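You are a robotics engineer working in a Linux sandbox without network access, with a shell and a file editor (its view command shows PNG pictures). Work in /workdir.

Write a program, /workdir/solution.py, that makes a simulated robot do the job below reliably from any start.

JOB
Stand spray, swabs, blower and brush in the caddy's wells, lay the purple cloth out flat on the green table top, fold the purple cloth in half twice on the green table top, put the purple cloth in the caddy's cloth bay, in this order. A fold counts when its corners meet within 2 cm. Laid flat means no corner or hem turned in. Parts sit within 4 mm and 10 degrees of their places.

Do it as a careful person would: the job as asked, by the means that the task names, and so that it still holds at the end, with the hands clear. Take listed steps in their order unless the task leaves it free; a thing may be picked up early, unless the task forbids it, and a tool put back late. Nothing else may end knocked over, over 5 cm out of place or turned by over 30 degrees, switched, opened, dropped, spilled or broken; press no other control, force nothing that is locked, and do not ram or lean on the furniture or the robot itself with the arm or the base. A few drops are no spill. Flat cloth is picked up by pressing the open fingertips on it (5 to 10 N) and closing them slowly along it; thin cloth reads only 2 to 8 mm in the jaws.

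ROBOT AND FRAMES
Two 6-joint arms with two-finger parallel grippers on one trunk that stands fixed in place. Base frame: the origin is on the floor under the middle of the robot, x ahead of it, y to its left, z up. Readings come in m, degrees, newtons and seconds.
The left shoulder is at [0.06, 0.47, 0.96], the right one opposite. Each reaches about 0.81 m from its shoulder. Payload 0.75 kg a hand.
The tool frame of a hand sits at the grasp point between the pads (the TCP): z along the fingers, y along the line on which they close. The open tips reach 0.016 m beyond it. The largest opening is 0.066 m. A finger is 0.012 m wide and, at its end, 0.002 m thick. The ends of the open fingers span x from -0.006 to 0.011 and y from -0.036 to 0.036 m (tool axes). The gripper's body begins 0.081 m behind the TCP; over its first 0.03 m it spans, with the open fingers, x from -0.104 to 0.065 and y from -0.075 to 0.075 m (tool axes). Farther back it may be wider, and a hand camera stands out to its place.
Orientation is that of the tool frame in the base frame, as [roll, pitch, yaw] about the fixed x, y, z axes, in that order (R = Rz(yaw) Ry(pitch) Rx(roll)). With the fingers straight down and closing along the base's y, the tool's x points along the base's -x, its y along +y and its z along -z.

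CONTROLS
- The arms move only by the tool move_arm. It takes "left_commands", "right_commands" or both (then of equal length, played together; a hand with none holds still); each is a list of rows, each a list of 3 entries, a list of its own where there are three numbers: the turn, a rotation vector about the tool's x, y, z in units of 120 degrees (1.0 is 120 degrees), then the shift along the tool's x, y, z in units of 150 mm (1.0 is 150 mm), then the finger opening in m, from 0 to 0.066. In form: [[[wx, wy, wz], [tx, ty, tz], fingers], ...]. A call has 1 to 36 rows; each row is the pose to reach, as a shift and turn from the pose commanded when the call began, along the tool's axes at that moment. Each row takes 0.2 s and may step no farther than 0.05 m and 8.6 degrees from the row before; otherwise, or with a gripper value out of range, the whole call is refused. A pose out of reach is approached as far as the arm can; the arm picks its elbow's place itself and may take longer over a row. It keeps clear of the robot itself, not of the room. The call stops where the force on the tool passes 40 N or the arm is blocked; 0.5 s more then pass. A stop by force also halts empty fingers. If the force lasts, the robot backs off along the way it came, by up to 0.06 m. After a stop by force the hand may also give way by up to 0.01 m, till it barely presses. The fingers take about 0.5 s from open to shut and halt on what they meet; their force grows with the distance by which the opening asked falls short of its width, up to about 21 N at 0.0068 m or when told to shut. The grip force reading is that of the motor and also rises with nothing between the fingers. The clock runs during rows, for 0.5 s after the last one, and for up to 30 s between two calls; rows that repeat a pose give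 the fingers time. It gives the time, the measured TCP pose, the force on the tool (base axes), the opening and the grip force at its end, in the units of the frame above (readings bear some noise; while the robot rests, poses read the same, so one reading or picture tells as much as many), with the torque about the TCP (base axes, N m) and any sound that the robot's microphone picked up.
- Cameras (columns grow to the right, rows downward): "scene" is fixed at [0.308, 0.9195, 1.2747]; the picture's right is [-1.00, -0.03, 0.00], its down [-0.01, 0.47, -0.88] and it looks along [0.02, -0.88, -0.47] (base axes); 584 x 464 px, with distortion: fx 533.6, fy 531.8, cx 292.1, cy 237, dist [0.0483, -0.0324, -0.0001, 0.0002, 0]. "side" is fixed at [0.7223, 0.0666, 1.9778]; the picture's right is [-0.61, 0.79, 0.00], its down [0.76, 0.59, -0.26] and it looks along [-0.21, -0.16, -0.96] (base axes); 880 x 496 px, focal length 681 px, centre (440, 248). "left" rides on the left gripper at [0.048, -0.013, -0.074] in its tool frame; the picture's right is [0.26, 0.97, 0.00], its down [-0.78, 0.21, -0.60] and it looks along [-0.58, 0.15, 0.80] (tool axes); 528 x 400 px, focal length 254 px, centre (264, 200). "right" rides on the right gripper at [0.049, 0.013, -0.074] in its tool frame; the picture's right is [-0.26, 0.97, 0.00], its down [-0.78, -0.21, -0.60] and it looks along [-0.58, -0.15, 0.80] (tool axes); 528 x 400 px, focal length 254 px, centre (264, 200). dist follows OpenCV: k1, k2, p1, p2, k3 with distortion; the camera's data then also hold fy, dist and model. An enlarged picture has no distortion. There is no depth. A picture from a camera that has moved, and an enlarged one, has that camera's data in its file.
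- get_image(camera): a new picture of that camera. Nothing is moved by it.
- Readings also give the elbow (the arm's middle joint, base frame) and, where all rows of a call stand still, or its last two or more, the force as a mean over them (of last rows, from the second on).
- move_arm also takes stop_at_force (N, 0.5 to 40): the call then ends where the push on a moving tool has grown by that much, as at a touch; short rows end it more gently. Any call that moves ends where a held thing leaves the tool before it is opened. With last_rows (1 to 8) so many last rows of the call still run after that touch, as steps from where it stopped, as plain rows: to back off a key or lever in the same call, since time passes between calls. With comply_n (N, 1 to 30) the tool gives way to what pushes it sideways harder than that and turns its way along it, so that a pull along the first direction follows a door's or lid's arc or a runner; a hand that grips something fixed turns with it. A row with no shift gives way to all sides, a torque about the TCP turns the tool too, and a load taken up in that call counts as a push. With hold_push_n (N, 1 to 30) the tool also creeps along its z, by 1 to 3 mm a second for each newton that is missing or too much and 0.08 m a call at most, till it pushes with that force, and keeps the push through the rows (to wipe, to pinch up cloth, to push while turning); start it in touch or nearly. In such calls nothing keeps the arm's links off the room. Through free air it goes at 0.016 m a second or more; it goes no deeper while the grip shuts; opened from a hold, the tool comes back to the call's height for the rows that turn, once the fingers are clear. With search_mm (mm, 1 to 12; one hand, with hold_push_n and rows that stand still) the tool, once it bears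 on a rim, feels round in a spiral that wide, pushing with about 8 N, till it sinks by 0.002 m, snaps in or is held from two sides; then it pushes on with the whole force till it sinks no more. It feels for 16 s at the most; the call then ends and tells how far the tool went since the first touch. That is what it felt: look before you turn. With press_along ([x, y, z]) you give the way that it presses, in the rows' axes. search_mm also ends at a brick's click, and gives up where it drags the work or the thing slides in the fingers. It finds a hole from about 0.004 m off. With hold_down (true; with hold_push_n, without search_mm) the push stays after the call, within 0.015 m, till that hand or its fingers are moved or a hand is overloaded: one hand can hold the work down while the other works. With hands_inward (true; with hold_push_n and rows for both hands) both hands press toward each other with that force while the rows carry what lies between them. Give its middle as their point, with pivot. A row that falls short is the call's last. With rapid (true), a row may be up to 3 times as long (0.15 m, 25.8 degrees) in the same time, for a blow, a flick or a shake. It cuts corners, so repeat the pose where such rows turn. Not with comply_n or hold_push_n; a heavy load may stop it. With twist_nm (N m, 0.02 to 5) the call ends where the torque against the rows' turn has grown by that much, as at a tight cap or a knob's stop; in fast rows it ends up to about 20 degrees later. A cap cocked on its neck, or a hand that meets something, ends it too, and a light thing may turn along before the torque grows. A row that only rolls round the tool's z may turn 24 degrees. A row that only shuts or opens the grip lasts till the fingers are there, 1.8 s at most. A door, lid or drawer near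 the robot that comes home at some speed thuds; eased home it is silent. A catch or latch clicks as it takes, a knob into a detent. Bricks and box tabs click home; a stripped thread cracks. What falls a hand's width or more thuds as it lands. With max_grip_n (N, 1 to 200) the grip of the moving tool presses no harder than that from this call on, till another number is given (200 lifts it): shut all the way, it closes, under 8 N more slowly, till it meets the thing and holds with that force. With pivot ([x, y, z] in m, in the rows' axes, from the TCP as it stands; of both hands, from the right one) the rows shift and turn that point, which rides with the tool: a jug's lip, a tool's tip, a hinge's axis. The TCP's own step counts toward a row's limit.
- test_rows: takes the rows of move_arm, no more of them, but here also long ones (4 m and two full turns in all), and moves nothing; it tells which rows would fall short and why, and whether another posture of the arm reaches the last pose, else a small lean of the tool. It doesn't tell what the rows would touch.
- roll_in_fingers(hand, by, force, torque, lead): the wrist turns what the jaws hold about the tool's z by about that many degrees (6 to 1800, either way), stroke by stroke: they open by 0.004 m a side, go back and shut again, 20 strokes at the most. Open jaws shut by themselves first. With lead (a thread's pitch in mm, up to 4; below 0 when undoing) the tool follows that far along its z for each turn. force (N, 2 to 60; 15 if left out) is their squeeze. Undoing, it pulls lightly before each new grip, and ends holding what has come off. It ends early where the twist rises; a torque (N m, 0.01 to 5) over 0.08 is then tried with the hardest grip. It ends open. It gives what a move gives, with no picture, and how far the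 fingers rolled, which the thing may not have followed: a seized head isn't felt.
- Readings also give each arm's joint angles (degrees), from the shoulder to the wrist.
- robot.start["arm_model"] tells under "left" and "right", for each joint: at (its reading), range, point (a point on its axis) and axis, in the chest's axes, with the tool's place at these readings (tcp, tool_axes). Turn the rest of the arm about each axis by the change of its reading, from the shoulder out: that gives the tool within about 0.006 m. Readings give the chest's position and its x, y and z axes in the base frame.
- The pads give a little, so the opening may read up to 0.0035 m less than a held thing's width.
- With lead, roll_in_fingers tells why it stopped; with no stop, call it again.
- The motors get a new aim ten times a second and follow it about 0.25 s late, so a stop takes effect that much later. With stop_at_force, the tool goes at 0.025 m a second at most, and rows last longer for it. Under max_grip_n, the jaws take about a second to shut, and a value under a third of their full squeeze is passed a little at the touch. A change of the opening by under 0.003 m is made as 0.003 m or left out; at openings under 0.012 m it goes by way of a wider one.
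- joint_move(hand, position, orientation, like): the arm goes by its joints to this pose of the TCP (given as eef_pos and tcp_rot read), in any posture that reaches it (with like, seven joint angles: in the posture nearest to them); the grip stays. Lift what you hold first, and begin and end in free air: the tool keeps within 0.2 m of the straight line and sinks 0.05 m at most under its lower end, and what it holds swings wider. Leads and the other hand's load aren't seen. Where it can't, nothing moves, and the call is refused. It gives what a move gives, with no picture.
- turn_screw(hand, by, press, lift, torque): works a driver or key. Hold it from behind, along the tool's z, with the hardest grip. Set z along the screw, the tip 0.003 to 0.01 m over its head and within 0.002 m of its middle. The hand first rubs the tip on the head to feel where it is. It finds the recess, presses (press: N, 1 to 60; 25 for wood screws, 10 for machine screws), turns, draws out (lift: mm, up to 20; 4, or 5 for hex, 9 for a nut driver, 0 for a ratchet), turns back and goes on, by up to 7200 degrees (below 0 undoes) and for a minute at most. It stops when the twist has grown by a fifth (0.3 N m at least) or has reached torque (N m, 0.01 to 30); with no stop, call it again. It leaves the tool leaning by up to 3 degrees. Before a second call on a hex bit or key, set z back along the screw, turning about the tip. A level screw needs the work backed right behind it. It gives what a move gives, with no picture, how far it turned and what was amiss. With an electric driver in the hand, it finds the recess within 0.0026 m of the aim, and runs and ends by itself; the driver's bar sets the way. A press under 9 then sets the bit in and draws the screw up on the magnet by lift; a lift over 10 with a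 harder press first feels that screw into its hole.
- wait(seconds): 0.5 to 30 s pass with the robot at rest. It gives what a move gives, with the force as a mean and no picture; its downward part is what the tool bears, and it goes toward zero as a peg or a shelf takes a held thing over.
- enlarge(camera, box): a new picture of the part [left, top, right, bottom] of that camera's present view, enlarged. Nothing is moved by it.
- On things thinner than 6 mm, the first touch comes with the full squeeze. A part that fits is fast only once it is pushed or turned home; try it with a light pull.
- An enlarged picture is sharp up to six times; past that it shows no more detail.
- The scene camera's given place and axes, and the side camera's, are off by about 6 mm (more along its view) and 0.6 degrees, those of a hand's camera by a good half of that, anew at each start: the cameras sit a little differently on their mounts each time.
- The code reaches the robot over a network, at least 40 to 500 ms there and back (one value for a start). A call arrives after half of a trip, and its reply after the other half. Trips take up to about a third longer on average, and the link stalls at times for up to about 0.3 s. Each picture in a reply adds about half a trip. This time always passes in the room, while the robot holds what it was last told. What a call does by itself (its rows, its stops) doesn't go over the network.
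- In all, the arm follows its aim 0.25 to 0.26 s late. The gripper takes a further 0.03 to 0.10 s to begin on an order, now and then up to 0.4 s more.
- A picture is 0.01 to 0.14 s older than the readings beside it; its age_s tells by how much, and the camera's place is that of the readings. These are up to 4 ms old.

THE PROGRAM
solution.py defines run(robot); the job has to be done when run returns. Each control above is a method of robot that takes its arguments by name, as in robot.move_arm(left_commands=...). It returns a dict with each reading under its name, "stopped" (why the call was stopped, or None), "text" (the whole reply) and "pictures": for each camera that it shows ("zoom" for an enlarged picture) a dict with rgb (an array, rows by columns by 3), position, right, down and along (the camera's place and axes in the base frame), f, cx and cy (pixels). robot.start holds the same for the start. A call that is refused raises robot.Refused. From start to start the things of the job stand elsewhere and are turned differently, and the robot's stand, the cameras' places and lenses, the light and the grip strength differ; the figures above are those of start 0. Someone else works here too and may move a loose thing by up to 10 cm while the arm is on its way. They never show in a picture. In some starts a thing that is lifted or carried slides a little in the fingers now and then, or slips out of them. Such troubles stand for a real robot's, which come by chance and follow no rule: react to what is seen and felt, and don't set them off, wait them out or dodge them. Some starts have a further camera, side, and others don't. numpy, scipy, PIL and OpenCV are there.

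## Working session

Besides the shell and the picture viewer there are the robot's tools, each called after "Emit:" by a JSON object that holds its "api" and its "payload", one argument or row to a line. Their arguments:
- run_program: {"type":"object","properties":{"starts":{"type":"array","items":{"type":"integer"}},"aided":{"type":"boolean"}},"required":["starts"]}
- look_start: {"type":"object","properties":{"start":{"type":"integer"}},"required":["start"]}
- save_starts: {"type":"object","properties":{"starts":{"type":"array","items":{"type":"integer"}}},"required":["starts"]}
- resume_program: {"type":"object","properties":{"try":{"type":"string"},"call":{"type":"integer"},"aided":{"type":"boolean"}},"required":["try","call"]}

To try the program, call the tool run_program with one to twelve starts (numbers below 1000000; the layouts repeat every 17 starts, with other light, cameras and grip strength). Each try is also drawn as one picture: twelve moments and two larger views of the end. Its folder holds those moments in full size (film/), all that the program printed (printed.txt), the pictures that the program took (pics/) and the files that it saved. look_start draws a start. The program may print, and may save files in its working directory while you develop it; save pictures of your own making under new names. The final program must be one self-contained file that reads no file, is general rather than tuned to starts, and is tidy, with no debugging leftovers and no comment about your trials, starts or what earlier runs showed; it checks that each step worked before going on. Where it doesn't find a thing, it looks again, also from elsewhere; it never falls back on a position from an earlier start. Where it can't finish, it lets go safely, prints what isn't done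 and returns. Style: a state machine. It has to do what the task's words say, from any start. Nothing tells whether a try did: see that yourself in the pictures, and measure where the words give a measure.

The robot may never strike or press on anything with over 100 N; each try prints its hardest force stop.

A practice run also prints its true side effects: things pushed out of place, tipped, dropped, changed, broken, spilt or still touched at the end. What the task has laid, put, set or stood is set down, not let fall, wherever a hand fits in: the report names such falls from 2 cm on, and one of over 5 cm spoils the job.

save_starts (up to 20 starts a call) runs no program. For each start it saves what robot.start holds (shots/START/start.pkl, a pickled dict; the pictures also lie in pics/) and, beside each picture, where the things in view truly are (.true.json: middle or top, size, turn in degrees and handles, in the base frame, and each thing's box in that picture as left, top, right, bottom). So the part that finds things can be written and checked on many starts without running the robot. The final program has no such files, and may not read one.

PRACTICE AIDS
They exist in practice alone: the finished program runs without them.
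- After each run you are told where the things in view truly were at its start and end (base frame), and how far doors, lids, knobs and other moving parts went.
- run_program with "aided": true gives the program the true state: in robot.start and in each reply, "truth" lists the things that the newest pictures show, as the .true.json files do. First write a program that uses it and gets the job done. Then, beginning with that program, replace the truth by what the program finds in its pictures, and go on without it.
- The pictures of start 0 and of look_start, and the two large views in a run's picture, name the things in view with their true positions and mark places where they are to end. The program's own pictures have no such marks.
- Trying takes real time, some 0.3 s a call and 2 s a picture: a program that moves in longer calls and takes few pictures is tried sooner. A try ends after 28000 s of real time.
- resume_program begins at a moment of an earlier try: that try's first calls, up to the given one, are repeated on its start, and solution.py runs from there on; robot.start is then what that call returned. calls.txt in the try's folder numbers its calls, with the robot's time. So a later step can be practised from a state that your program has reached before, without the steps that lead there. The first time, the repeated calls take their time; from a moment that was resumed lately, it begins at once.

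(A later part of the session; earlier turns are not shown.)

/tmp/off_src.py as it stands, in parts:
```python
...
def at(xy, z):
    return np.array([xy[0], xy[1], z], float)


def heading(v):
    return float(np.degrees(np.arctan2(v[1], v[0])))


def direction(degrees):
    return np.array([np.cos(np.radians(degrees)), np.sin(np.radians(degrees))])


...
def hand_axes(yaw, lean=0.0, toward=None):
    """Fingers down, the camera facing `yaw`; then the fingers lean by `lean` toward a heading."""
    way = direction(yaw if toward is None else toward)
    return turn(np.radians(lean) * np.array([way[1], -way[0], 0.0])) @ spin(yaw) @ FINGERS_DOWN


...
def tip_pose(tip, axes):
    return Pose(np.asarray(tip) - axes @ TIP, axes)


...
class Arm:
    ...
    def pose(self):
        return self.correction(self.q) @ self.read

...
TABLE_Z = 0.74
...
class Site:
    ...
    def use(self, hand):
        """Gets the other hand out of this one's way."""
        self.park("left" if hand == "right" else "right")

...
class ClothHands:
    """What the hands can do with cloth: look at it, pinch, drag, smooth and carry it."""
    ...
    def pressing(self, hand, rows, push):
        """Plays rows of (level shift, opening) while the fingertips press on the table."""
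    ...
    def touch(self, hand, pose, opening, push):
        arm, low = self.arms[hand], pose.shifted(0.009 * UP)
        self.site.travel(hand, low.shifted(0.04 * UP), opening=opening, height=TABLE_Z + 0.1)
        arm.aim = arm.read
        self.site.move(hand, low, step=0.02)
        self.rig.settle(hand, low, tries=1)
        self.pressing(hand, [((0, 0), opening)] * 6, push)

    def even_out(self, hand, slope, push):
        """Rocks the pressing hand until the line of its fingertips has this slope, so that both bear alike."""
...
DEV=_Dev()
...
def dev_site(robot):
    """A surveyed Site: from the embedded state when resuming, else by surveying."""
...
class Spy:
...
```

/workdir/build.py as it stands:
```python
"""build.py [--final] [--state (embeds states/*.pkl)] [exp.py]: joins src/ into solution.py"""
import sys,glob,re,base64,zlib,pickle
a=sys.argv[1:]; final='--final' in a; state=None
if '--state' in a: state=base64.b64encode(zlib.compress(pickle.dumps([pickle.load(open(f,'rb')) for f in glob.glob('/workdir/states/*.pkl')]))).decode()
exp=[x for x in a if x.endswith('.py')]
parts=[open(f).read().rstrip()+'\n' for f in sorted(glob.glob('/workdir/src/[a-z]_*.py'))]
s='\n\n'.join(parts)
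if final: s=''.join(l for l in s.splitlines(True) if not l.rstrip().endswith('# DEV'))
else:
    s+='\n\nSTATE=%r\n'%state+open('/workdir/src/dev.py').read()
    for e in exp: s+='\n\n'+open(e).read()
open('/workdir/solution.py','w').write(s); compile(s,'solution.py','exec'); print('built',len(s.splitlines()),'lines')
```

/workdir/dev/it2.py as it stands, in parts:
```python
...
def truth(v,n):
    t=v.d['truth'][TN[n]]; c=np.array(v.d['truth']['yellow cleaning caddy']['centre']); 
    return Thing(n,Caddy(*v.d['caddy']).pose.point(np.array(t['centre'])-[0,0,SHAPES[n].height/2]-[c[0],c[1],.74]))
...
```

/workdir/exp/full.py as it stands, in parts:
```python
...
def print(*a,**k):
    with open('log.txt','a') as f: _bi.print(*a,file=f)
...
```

View /workdir/dev/m.png

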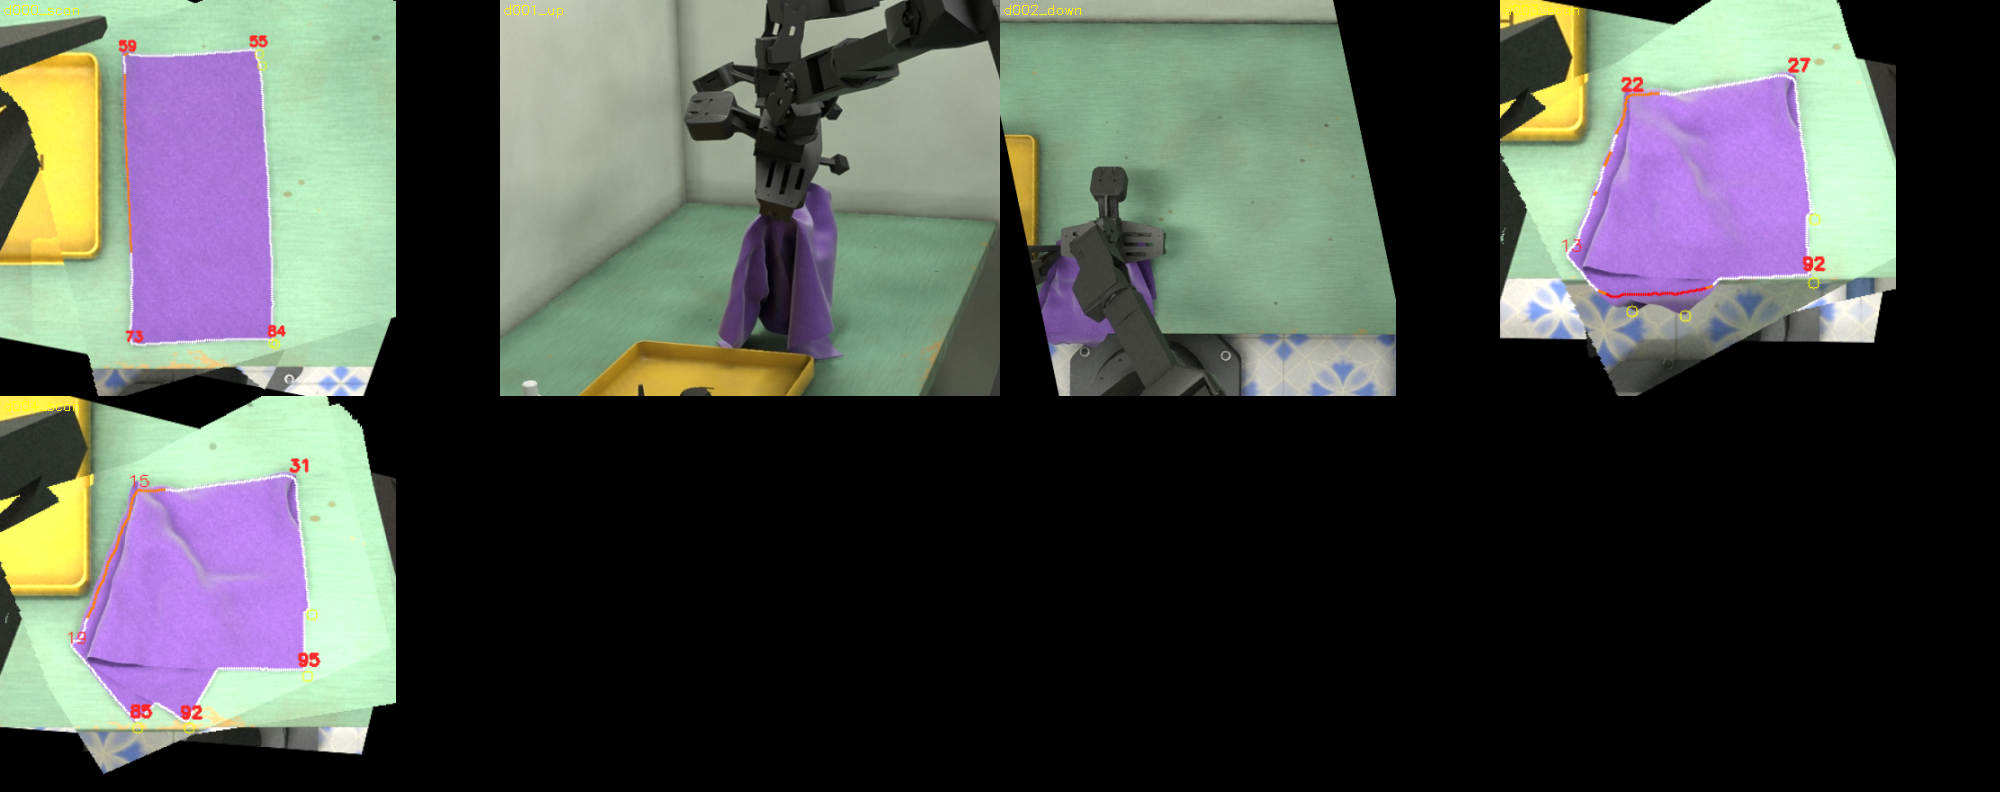

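```bash
cd /workdir
cat > exp/p3.py <<'E'
def corners(robot,site):
    robot.get_image(camera='scene'); return DEV.mine(site,DEV.truth['purple cloth']['own_corners'])
def run(robot):
    robot=Spy(robot); site=dev_site(robot); H=ClothHands(site); site.use('right'); arm=site.arms['right']
    t0=_time.time(); gap,push=T.get('gap',.064),T.get('push',8)
    c=corners(robot,site); o=np.argsort(c[:,0]); near,far=c[o[:2]],c[o[2:]]
    a,b=near.mean(0)[:2],far.mean(0)[:2]; way=heading(b-a)
    p=(a+b)/2+T.get('inset',.024)*direction(way+90)
    R=hand_axes(way+90,T.get('lean',0)); pose=tip_pose(at(p,TABLE_Z),R)
    H.touch('right',pose,gap,push); sg=np.sign(R[0,1]); before=np.degrees(arm.pose.R[2,1])*sg
    H.even_out('right',np.radians(T.get('tilt',0))*sg,push); after=np.degrees(arm.pose.R[2,1])*sg
    tip=arm.pose.tip
    H.pressing('right',[((0,0),w) for w in np.linspace(gap,0,T.get('rows',5)+1)[1:]],push)
    c2=corners(robot,site); shift=arm.pose.tip-tip
    print(T,'tilt %.2f -> %.2f'%(before,after),'shift',(shift*1e3).round(1),'width',arm.width,'dx top/low near',((c2-c)[[0,3],0]*1e3).round(),'far',((c2-c)[[1,2],0]*1e3).round(),'real %.0f t %.1f'%(_time.time()-t0,DEV.time))
E
cat > dev/tr.sh <<'E'
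#!/bin/bash
cd /workdir; echo "T=dict($2)" > /tmp/T.py; python3 build.py --state /tmp/T.py exp/$1.py >/dev/null
E
chmod +x dev/tr.sh; dev/tr.sh p3 push=4
```

```text
(no output)
```

Emit:
{"api": "resume_program", "payload": {
  "try": "051_start11",
  "call": 246,
  "aided": true
}}

```text
start 11: the program ran to its end; ended at 457 s after 11 calls; force stops 0; side effects: cc cloth is still touched; picture: runs/057_start11/film.png
truly, at the start (base frame, m): blue spray bottle middle [0.338, 0.325, 0.79], turned -48.0 degrees; white swab pot middle [0.332, 0.181, 0.777], turned 66.0 degrees; red dust blower middle [0.379, -0.07, 0.794], turned -85.0 degrees; dusting brush middle [0.318, 0.401, 0.793], turned 159.0 degrees; purple cloth middle [0.555, -0.207, 0.755], its own corners [[0.555, -0.087, 0.741], [0.498, -0.162, 0.741], [0.531, -0.348, 0.745], [0.63, -0.185, 0.741]], 26% lying open; green table top top [0.536, -0.108, 0.74], turned 90.0 degrees; caddy's cloth bay top [0.5, 0.126, 0.744], turned -90.0 degrees; yellow cleaning caddy middle [0.5, 0.19, 0.753], turned -90.0 degrees
truly, at the end (base frame, m): blue spray bottle middle [0.578, 0.324, 0.794], turned -112.0 degrees; white swab pot middle [0.528, 0.324, 0.781], turned 91.0 degrees; red dust blower middle [0.471, 0.324, 0.798], turned -46.0 degrees; dusting brush middle [0.422, 0.324, 0.797], turned 151.0 degrees; purple cloth middle [0.463, -0.099, 0.743], its own corners [[0.352, -0.198, 0.741], [0.576, -0.181, 0.742], [0.591, -0.18, 0.741], [0.336, -0.186, 0.741]], 45% lying open; green table top top [0.536, -0.108, 0.74], turned 90.0 degrees; caddy's cloth bay top [0.501, 0.125, 0.744], turned -90.0 degrees; yellow cleaning caddy middle [0.501, 0.19, 0.753], turned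 -90.0 degrees
{'push': 4} tilt 0.45 -> -0.14 shift [ 1.4  1.  -0.2] width 0.0031 dx top/low near [46. 28.] far [-37. -35.] real 44 t 456.6
```

```bash
/workdir/dev/tr.sh p3 push=14
```

```text
(no output)
```

Emit:
{"api": "resume_program", "payload": {
  "try": "051_start11",
  "call": 246,
  "aided": true
}}

```text
start 11: the program ran to its end; ended at 456 s after 10 calls; force stops 0; side effects: cc cloth is still touched; picture: runs/058_start11/film.png
truly, at the start (base frame, m): blue spray bottle middle [0.338, 0.325, 0.79], turned -48.0 degrees; white swab pot middle [0.332, 0.181, 0.777], turned 66.0 degrees; red dust blower middle [0.379, -0.07, 0.794], turned -85.0 degrees; dusting brush middle [0.318, 0.401, 0.793], turned 159.0 degrees; purple cloth middle [0.555, -0.207, 0.755], its own corners [[0.555, -0.087, 0.741], [0.498, -0.162, 0.741], [0.531, -0.348, 0.745], [0.63, -0.185, 0.741]], 26% lying open; green table top top [0.536, -0.108, 0.74], turned 90.0 degrees; caddy's cloth bay top [0.5, 0.126, 0.744], turned -90.0 degrees; yellow cleaning caddy middle [0.5, 0.19, 0.753], turned -90.0 degrees
truly, at the end (base frame, m): blue spray bottle middle [0.578, 0.324, 0.794], turned -112.0 degrees; white swab pot middle [0.528, 0.324, 0.781], turned 91.0 degrees; red dust blower middle [0.471, 0.324, 0.798], turned -46.0 degrees; dusting brush middle [0.422, 0.324, 0.797], turned 151.0 degrees; purple cloth middle [0.468, -0.093, 0.743], its own corners [[0.361, -0.193, 0.741], [0.584, -0.171, 0.742], [0.602, -0.169, 0.741], [0.349, -0.185, 0.741]], 45% lying open; green table top top [0.536, -0.108, 0.74], turned 90.0 degrees; caddy's cloth bay top [0.501, 0.125, 0.744], turned -90.0 degrees; yellow cleaning caddy middle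 [0.501, 0.19, 0.753], turned -90.0 degrees
{'push': 14} tilt 0.85 -> -0.06 shift [3.3 1.7 0.2] width 0.0045 dx top/low near [55. 41.] far [-29. -24.] real 64 t 455.9
```

```bash
/workdir/dev/tr.sh p3 rows=1
```

```text
(no output)
```

Emit:
{"api": "resume_program", "payload": {
  "try": "051_start11",
  "call": 246,
  "aided": true
}}

```text
start 11: the program ran to its end; ended at 450 s after 10 calls; force stops 0; side effects: cc cloth is still touched; picture: runs/059_start11/film.png
truly, at the start (base frame, m): blue spray bottle middle [0.338, 0.325, 0.79], turned -48.0 degrees; white swab pot middle [0.332, 0.181, 0.777], turned 66.0 degrees; red dust blower middle [0.379, -0.07, 0.794], turned -85.0 degrees; dusting brush middle [0.318, 0.401, 0.793], turned 159.0 degrees; purple cloth middle [0.555, -0.207, 0.755], its own corners [[0.555, -0.087, 0.741], [0.498, -0.162, 0.741], [0.531, -0.348, 0.745], [0.63, -0.185, 0.741]], 26% lying open; green table top top [0.536, -0.108, 0.74], turned 90.0 degrees; caddy's cloth bay top [0.5, 0.126, 0.744], turned -90.0 degrees; yellow cleaning caddy middle [0.5, 0.19, 0.753], turned -90.0 degrees
truly, at the end (base frame, m): blue spray bottle middle [0.578, 0.324, 0.794], turned -112.0 degrees; white swab pot middle [0.528, 0.324, 0.781], turned 91.0 degrees; red dust blower middle [0.471, 0.324, 0.798], turned -46.0 degrees; dusting brush middle [0.422, 0.324, 0.797], turned 151.0 degrees; purple cloth middle [0.463, -0.097, 0.743], its own corners [[0.358, -0.196, 0.742], [0.572, -0.181, 0.742], [0.59, -0.18, 0.741], [0.332, -0.177, 0.741]], 45% lying open; green table top top [0.536, -0.108, 0.74], turned 90.0 degrees; caddy's cloth bay top [0.501, 0.125, 0.744], turned -90.0 degrees; yellow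 cleaning caddy middle [0.501, 0.19, 0.753], turned -90.0 degrees
{'rows': 1} tilt 0.45 -> -0.05 shift [2.7 0.9 0. ] width 0.0027 dx top/low near [52. 24.] far [-41. -36.] real 36 t 450.1
```

```bash
/workdir/dev/tr.sh p3 lean=20
```

```text
(no output)
```

Emit:
{"api": "resume_program", "payload": {
  "try": "051_start11",
  "call": 246,
  "aided": true
}}

```text
start 11: the program ran to its end; ended at 450 s after 10 calls; force stops 0; side effects: cc cloth is still touched; picture: runs/060_start11/film.png
truly, at the start (base frame, m): blue spray bottle middle [0.338, 0.325, 0.79], turned -48.0 degrees; white swab pot middle [0.332, 0.181, 0.777], turned 66.0 degrees; red dust blower middle [0.379, -0.07, 0.794], turned -85.0 degrees; dusting brush middle [0.318, 0.401, 0.793], turned 159.0 degrees; purple cloth middle [0.555, -0.207, 0.755], its own corners [[0.555, -0.087, 0.741], [0.498, -0.162, 0.741], [0.531, -0.348, 0.745], [0.63, -0.185, 0.741]], 26% lying open; green table top top [0.536, -0.108, 0.74], turned 90.0 degrees; caddy's cloth bay top [0.5, 0.126, 0.744], turned -90.0 degrees; yellow cleaning caddy middle [0.5, 0.19, 0.753], turned -90.0 degrees
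truly, at the end (base frame, m): blue spray bottle middle [0.578, 0.324, 0.794], turned -112.0 degrees; white swab pot middle [0.528, 0.324, 0.781], turned 91.0 degrees; red dust blower middle [0.471, 0.324, 0.798], turned -46.0 degrees; dusting brush middle [0.422, 0.324, 0.797], turned 151.0 degrees; purple cloth middle [0.467, -0.094, 0.744], its own corners [[0.363, -0.196, 0.741], [0.585, -0.17, 0.742], [0.602, -0.167, 0.741], [0.347, -0.185, 0.741]], 44% lying open; green table top top [0.536, -0.108, 0.74], turned 90.0 degrees; caddy's cloth bay top [0.501, 0.125, 0.744], turned -90.0 degrees; yellow cleaning caddy middle [0.501, 0.19, 0.753], turned -90.0 degrees
{'lean': 20} tilt 0.60 -> 0.14 shift [1.5 1.1 0.3] width 0.0027 dx top/low near [57. 39.] far [-28. -24.] real 38 t 450.1
```

```bash
cd /workdir; ls; wc -l src/*.py
```

```text
build.py
dev
exp
pics
runs
shots
solution.py
src
start0
states
   432 src/a_core.py
   226 src/b_caddy.py
   276 src/b_things.py
   185 src/c_survey.py
   360 src/d_stock.py
   128 src/dev.py
   242 src/e_clothsight.py
   304 src/f_cloth.py
   209 src/g_spread.py
   162 src/h_fold.py
   157 src/z_job.py
  2681 total
```

```bash
cd /workdir; cat src/a_core.py
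```

```text
import collections
import copy
import functools
import itertools
import re

import cv2
import numpy as np
from scipy import ndimage
from scipy.optimize import least_squares, minimize
from scipy.spatial.transform import Rotation

UP = np.array([0.0, 0.0, 1.0])
FINGERS_DOWN = np.diag([-1.0, 1.0, -1.0])
OPEN = 0.066
TIP = np.array([0.003, 0.0, 0.016])     # midway between the fingertips, tool frame
HANDS = ("left", "right")


class Trouble(Exception):
    """A step did not work."""


class GiveUp(Exception):
    """The job cannot be finished."""


# ------------------------------------------------------------------ geometry

def unit(v):
    v = np.asarray(v, float)
    return v / max(np.linalg.norm(v), 1e-12)


def norm(v):
    return float(np.linalg.norm(v))


def at(xy, z):
    return np.array([xy[0], xy[1], z], float)


def heading(v):
    return float(np.degrees(np.arctan2(v[1], v[0])))


def direction(degrees):
    return np.array([np.cos(np.radians(degrees)), np.sin(np.radians(degrees))])


def wrap(degrees, period=360.0):
    return (degrees + period / 2) % period - period / 2


def turn(rotvec):
    return cv2.Rodrigues(np.asarray(rotvec, float).reshape(3))[0]


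def rotvec_of(matrix):
    return Rotation.from_matrix(matrix).as_rotvec()


def swing(a, b):
    """The least turn that takes direction a to direction b."""
    return turn(unit(np.cross(a, b)) * np.arccos(np.clip(unit(a) @ unit(b), -1, 1)))


def spin(degrees):
    return turn(UP * np.radians(degrees))


def hand_axes(yaw, lean=0.0, toward=None):
    """Fingers down, the camera facing `yaw`; then the fingers lean by `lean` toward a heading."""
    way = direction(yaw if toward is None else toward)
    return turn(np.radians(lean) * np.array([way[1], -way[0], 0.0])) @ spin(yaw) @ FINGERS_DOWN


def lean_and_yaw(axes):
    """Splits a hand's orientation into its lean (a level rotation vector) and its yaw."""
    lean = unit(np.cross(-UP, axes[:, 2])) * np.arccos(np.clip(-axes[2, 2], -1, 1))
    return lean, heading((turn(-lean) @ axes @ FINGERS_DOWN)[:, 0])


def steeper(axes, most):
    """The axes, leaning by no more than so many degrees."""
    lean, yaw = lean_and_yaw(axes)
    return turn(unit(lean) * min(norm(lean), np.radians(most))) @ hand_axes(yaw)


class Pose:
    def __init__(self, p, R):
        self.p, self.R = np.array(p, float), np.array(R, float)

    def __matmul__(self, other):
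        return Pose(self.p + self.R @ other.p, self.R @ other.R)

    def inverse(self):
        return Pose(-self.R.T @ self.p, self.R.T)

    def point(self, local):
        return self.p + np.asarray(local) @ self.R.T

    def local(self, point):
        return (np.asarray(point) - self.p) @ self.R

    def shifted(self, by):
        return Pose(self.p + by, self.R)

    @property
    def tip(self):
        return self.point(TIP)


def tip_pose(tip, axes):
    return Pose(np.asarray(tip) - axes @ TIP, axes)


class View:
    """A picture with the pose of the camera that took it."""

    def __init__(self, picture):
        self.rgb = np.asarray(picture["rgb"])
        u, _, v = np.linalg.svd(np.array([picture[k] for k in ("right", "down", "along")], float).T)
        self.pose = Pose(picture["position"], u @ v)
        self.f = float(picture["f"])
        self.centre = np.array([picture["cx"], picture["cy"]]) - 0.5
        self.hidden = np.zeros(self.rgb.shape[:2], bool)
        self.paints = None

    def placed(self, pose):
        other = copy.copy(self)
        other.pose = pose
        return other

    def nudged(self, x):
        return self.placed(Pose(self.pose.p + x[:3], turn(x[3:6]) @ self.pose.R))

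    def project(self, points):
        d = self.pose.local(points)
        return self.centre + self.f * d[..., :2] / np.maximum(d[..., 2:], 1e-3)

    def rays(self, pixels):
        d = (np.asarray(pixels, float) - self.centre) / self.f
        return np.concatenate([d, np.ones(d.shape[:-1] + (1,))], -1) @ self.pose.R.T

    def on_plane(self, pixels, z):
        d = self.rays(pixels)
        return self.pose.p + d * (z - self.pose.p[2]) / np.minimum(d[..., 2:], -1e-3)

    def sample(self, image, points, outside=0.0):
        q = np.clip(self.project(points), -1e4, 1e4).astype(np.float32)
        return cv2.remap(np.asarray(image, np.float32), q[..., 0], q[..., 1], cv2.INTER_LINEAR,
                         borderValue=outside)


def shares(rgb, blur=0.8):
    """The red, green and blue share of every pixel, and its brightness."""
    f = cv2.GaussianBlur(rgb.astype(np.float32), (0, 0), blur)
    total = f.sum(2) + 9
    return (f[..., 0] + 3) / total, (f[..., 1] + 3) / total, (f[..., 2] + 3) / total, f.max(2)


def is_green(rgb):
    r, g, b, _ = shares(rgb)
    return (g - r > 0.035) & (g - b > 0.015)


def is_yellow(rgb):
    r, g, b, _ = shares(rgb)
    return (r - b > 0.16) & (g > 0.6 * r) & (r > g) & (g - b > 0.1)


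class Probes:
    """Short lines in a picture, across the points of a model's outline."""

    def __init__(self, view, points, tangents, inward, reach):
        self.q = view.project(points)
        self.t = view.project(points + 1e-4 * tangents) - self.q
        self.t /= np.maximum(np.linalg.norm(self.t, axis=1, keepdims=True), 1e-9)
        n = np.c_[-self.t[:, 1], self.t[:, 0]]
        self.normals = n * np.sign(((view.project(points + 1e-4 * inward) - self.q) * n).sum(1))[:, None]
        self.s = np.arange(-reach - 2, reach + 2.01, 0.5)
        self.free = self.read(np.float32(view.hidden), 0, 1).max(1) == 0

    def read(self, image, aside=0, outside=0, way=cv2.INTER_LINEAR):
        where = (self.q + aside * self.t)[:, None] + self.s[:, None] * self.normals[:, None]
        where = np.clip(where, -1e4, 1e4).astype(np.float32)
        return cv2.remap(image, where[..., 0], where[..., 1], way, borderValue=outside)

    def slope(self, image):
        """How the image rises inward along each line, per pixel."""
        profile = sum(self.read(image, aside) for aside in (-1, 0, 1)) / 3
        return 2 * ndimage.gaussian_filter1d(profile, 1.4, axis=1, order=1)

    def edges(self, strength, least, weight=1.0):
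        """Which lines have a peak of strength, and the pixels of these peaks."""
        k, i = np.arange(len(self.q)), np.clip(3 + (strength * weight)[:, 3:-3].argmax(1), 4, len(self.s) - 5)
        a, b, c = strength[k, i - 1], strength[k, i], strength[k, i + 1]
        offset = self.s[i] + 0.5 * np.clip(0.5 * (a - c) / np.minimum(a - 2 * b + c, -1e-6), -1, 1)
        return self.free & (b > least) & (b >= a) & (b >= c), self.q + offset[:, None] * self.normals


# ------------------------------------------------------------------ the arms

class Arm:
    """Kinematics of one arm, with the errors of its joints and of its camera's mount."""

    LENGTH, HAND = 0.601, 0.2
    # one sigma of: six joint offsets, the give of four joints under weight, camera shift and turn
    SPREAD = np.r_[[0.025] * 6, 0.003, 0.005, 0.012, 0.012, [0.004] * 3, [0.006] * 3]

    def __init__(self, name, start):
        model = start["arm_model"][name]
        self.name = name
        self.moving = [i for i, (low, high) in enumerate(model["range"]) if high > low]
        chest = Pose(start["chest position"], np.eye(3))
        self.axes = np.array([unit(model["axis"][i]) for i in self.moving])
        self.points = chest.point([model["point"][i] for i in self.moving])
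        self.rest = np.radians(model["at"])[self.moving]
        self.limits = np.radians(model["range"])[self.moving]
        u, _, v = np.linalg.svd(np.array(model["tool_axes"]).T)
        self.tool = Pose(chest.point(model["tcp"]), u @ v)
        self.shoulder = self.points[1]
        self.errors = np.zeros(len(self.SPREAD))
        self.note(start)
        self.aim = self.read
        self.pressed = False    # after pressing, the command lies some way beyond the aim
        self.opening = OPEN
        self.mount = self.read.inverse() @ View(start["pictures"][name]).pose

    def note(self, reply):
        self.q = np.radians(reply[self.name + "_joint angles"])[self.moving]
        self.read = Pose(reply[self.name + "_eef_pos"],
                         Rotation.from_euler("xyz", reply[self.name + "_tcp_rot"], degrees=True).as_matrix())
        self.width = reply[self.name + "_gripper_width"]
        self.squeeze = reply[self.name + "_finger_force"]
        self.force = np.array(reply[self.name + "_ft_force"])

    def chain(self, q):
        """The joints' axes and points and the tool's pose at these angles."""
        R, t, axes, points = np.eye(3), np.zeros(3), [], []
        for axis, point, angle in zip(self.axes, self.points, q - self.rest):
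            axes.append(R @ axis)
            points.append(R @ point + t)
            step = turn(axis * angle)
            t, R = t + R @ (point - step @ point), R @ step
        return np.array(axes), np.array(points), Pose(t, R) @ self.tool

    def weight_torques(self, q):
        axes, points, tool = self.chain(q)
        masses = [(0.8, (points[1] + points[2]) / 2, 1), (0.7, (points[2] + points[4]) / 2, 2),
                  (0.8, tool.point([0, 0, -0.12]), 4)]
        return np.array([sum(-9.81 * m * ((c[1] - p[1]) * a[0] - (c[0] - p[0]) * a[1])
                             for m, c, last in masses if j <= last)
                         for j, (a, p) in enumerate(zip(axes, points)) if 1 <= j <= 4])

    def joint_errors(self, q, errors):
        return errors[:6] + np.r_[0, errors[6:10] * self.weight_torques(q), 0]

    def correction(self, q, errors=None):
        """The motion that takes the tool from where it is read to where it is."""
        errors = self.errors if errors is None else errors
        return self.chain(q + self.joint_errors(q, errors))[2] @ self.chain(q)[2].inverse()

    def camera(self, q, read_camera, errors=None):
        errors = self.errors if errors is None else errors
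        return self.correction(q, errors) @ read_camera @ Pose(errors[10:13], turn(errors[13:16]))

    @property
    def pose(self):
        return self.correction(self.q) @ self.read

    def bearing(self, point):
        return heading(np.asarray(point)[:2] - self.shoulder[:2])

    def solve(self, pose, seed=None):
        """The joint readings at which the tool truly has this pose, or None."""
        if seed is None:
            q = self.rest.copy()
            q[0] += np.radians(wrap(self.bearing(pose.p) - self.bearing(self.tool.p))) * self.axes[0, 2]
            yaw = wrap(lean_and_yaw(pose.R)[1] - self.bearing(pose.p))
            q[5] = np.radians(yaw) * np.sign(self.axes[5, 2])
        else:
            q = seed + self.joint_errors(seed, self.errors)
        for _ in range(40):
            axes, points, tool = self.chain(q)
            miss = np.r_[pose.p - tool.p, 0.2 * rotvec_of(pose.R @ tool.R.T)]
            if norm(miss) < 2e-5:
                return q - self.joint_errors(q, self.errors)
            jacobian = np.c_[np.cross(axes, tool.p - points), 0.2 * axes].T
            step = np.linalg.solve(jacobian.T @ jacobian + 2e-5 * np.eye(6), jacobian.T @ miss)
            q = q + step * min(1.0, 0.4 / norm(step))
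        return None

    def spans(self, pose):
        return norm(pose.point([0, 0, -self.HAND]) - self.shoulder) <= self.LENGTH

    def reaches(self, pose, margin):
        q = self.solve(pose) if self.spans(pose) else None
        slack = np.radians(margin)
        return q is not None and bool(np.all((q > self.limits[:, 0] + slack) & (q < self.limits[:, 1] - slack)))

    def between(self, a, b, share):
        """The pose part of the way from a to b; the wrist never turns through its stops."""
        (lean_a, yaw_a), (lean_b, yaw_b) = lean_and_yaw(a.R), lean_and_yaw(b.R)
        yaw_a = self.bearing(a.p) + wrap(yaw_a - self.bearing(a.p))
        yaw_b = self.bearing(b.p) + wrap(yaw_b - self.bearing(b.p))
        R = turn(lean_a + share * (lean_b - lean_a)) @ spin(yaw_a + share * (yaw_b - yaw_a)) @ FINGERS_DOWN
        return self.drawn_in(tip_pose(a.tip + share * (b.tip - a.tip), R))

    def drawn_in(self, pose):
        """The pose, or the nearest one at the same height that the arm is long enough for."""
        wrist = pose.point([0, 0, -self.HAND]) - self.shoulder
        spare = np.sqrt(max(self.LENGTH ** 2 - wrist[2] ** 2, 0.01)) - norm(wrist[:2])
        return pose.shifted(at(min(spare, 0) * unit(wrist[:2]), 0))

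    def steps_needed(self, a, b, step, degrees):
        marks = [self.between(a, b, s).R for s in np.linspace(0, 1, 5)]
        angle = 4 * max(np.degrees(norm(rotvec_of(m.T @ n))) for m, n in zip(marks, marks[1:]))
        return int(np.ceil(max(norm(b.p - a.p) / step, angle / degrees, 1e-6)))


class Rig:
    """Moves the hands and takes pictures, in true coordinates."""

    def __init__(self, robot):
        self.robot, self.start = robot, robot.start
        self.arms = {name: Arm(name, robot.start) for name in HANDS}
        self.reply = robot.start

    def note(self, reply):
        self.reply = reply
        for arm in self.arms.values():
            arm.note(reply)
        return reply

    def send(self, rows, **options):
        """One call. rows: for each hand a list of (pose as read, finger opening). Returns why it stopped, if it did."""
        commands = {}
        for name, line in rows.items():
            aim = self.arms[name].aim
            commands[name + "_commands"] = [
                [(np.degrees(rotvec_of(aim.R.T @ pose.R)) / 120).tolist(), (aim.local(pose.p) / 0.15).tolist(),
                 float(np.clip(opening, 0, OPEN))] for pose, opening in line]
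        try:
            reply = self.note(self.robot.move_arm(**commands, **options))
        except self.robot.Refused as refusal:
            raise Trouble(f"a move was refused ({refusal})")
        stopped = reply["stopped"]
        for name, line in rows.items():
            arm = self.arms[name]
            arm.aim, arm.opening = line[-1]
            arm.pressed |= "hold_push_n" in options
            if not stopped and not arm.pressed and norm(arm.read.p - arm.aim.p) > 0.045:
                stopped = f"the {name} hand fell short"
                DEV.show("   !! short", arm.read.p, arm.aim.p, reply["text"][:300])  # DEV
        for name in rows if stopped else ():
            self.arms[name].aim = self.arms[name].read
        return stopped

    def follow(self, paths, step=0.04, openings=None, rest=0, **options):
        """Takes the hands through their waypoints together. Returns why it stopped, if it did."""
        pace = 3 if options.get("rapid") else 1
        here = {name: self.aimed(name) for name in paths}
        seeds = {name: self.arms[name].q for name in paths}
        marks = [{name: self.arms[name].aim for name in paths}]
        for leg in zip(*paths.values()):
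            goals = dict(zip(paths, leg))
            count = max(self.arms[n].steps_needed(here[n], goals[n], step, 7.5 * pace) for n in paths)
            for i in range(1, count + 1):
                for name in paths:
                    arm = self.arms[name]
                    seeds[name] = arm.solve(arm.between(here[name], goals[name], i / count), seeds[name])
                    if seeds[name] is None or abs(seeds[name][5]) > arm.limits[5, 1]:
                        raise Trouble(f"the {name} hand's way leads out of its reach")
                poses = {name: self.arms[name].chain(seeds[name])[2] for name in paths}
                marks += self.short_steps(marks[-1], poses, pace)
            here = goals
        marks = marks[1:] + marks[-1:] * rest
        for first in range(0, len(marks), 36):
            stopped = self.send({name: [(mark[name], (openings or {}).get(name, self.arms[name].opening))
                                        for mark in marks[first:first + 36]] for name in paths}, **options)
            if stopped:
                return stopped
        for arm in map(self.arms.get, paths):
            if arm.pressed:
                arm.aim, arm.pressed = arm.read, False
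        return None

    @staticmethod
    def short_steps(a, b, pace):
        """Rows from the poses a to the poses b, none longer than a row may be."""
        turns = {name: rotvec_of(b[name].R @ a[name].R.T) for name in a}
        count = 1 + int(max(max(norm(b[n].p - a[n].p) / 0.049, norm(turns[n]) / 0.148) for n in a) / pace)
        return [{name: Pose(a[name].p + share * (b[name].p - a[name].p), turn(share * turns[name]) @ a[name].R)
                 for name in a} for share in np.arange(1, count + 1) / count]

    def aimed(self, name):
        arm = self.arms[name]
        return arm.correction(arm.q) @ arm.aim

    def go(self, name, *poses, opening=None, **options):
        return self.follow({name: poses}, openings=None if opening is None else {name: opening}, **options)

    def settle(self, name, pose, within=0.002, tries=3):
        """Corrects the hand until it rests at the pose."""
        arm = self.arms[name]
        for _ in range(tries):
            if norm(arm.pose.tip - pose.tip) < within and norm(rotvec_of(arm.pose.R.T @ pose.R)) < 0.012:
                break
            arm.aim = arm.read
            self.go(name, pose)

    def set_fingers(self, openings, rows=1, **options):
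        """Moves only the fingers, evenly over so many rows."""
        lines = {}
        for name, opening in openings.items():
            arm = self.arms[name]
            lines[name] = [(arm.aim, w) for w in np.linspace(arm.opening, opening, rows + 1)[1:]]
        return self.send(lines, **options)

    def look(self, camera, box=None):
        if box is None:
            view = View(self.robot.get_image(camera=camera)["pictures"][camera])
        else:
            view = View(self.robot.enlarge(camera=camera, box=[int(v) for v in box])["pictures"]["zoom"])
        if camera in self.arms:
            arm = self.arms[camera]
            view.arm, view.q, view.read, view.width = arm, arm.q, view.pose, arm.width
            view.pose = arm.camera(arm.q, view.read)
            view.hand = view.pose @ (arm.mount @ Pose(arm.errors[10:13], turn(arm.errors[13:16]))).inverse()
        return view
```

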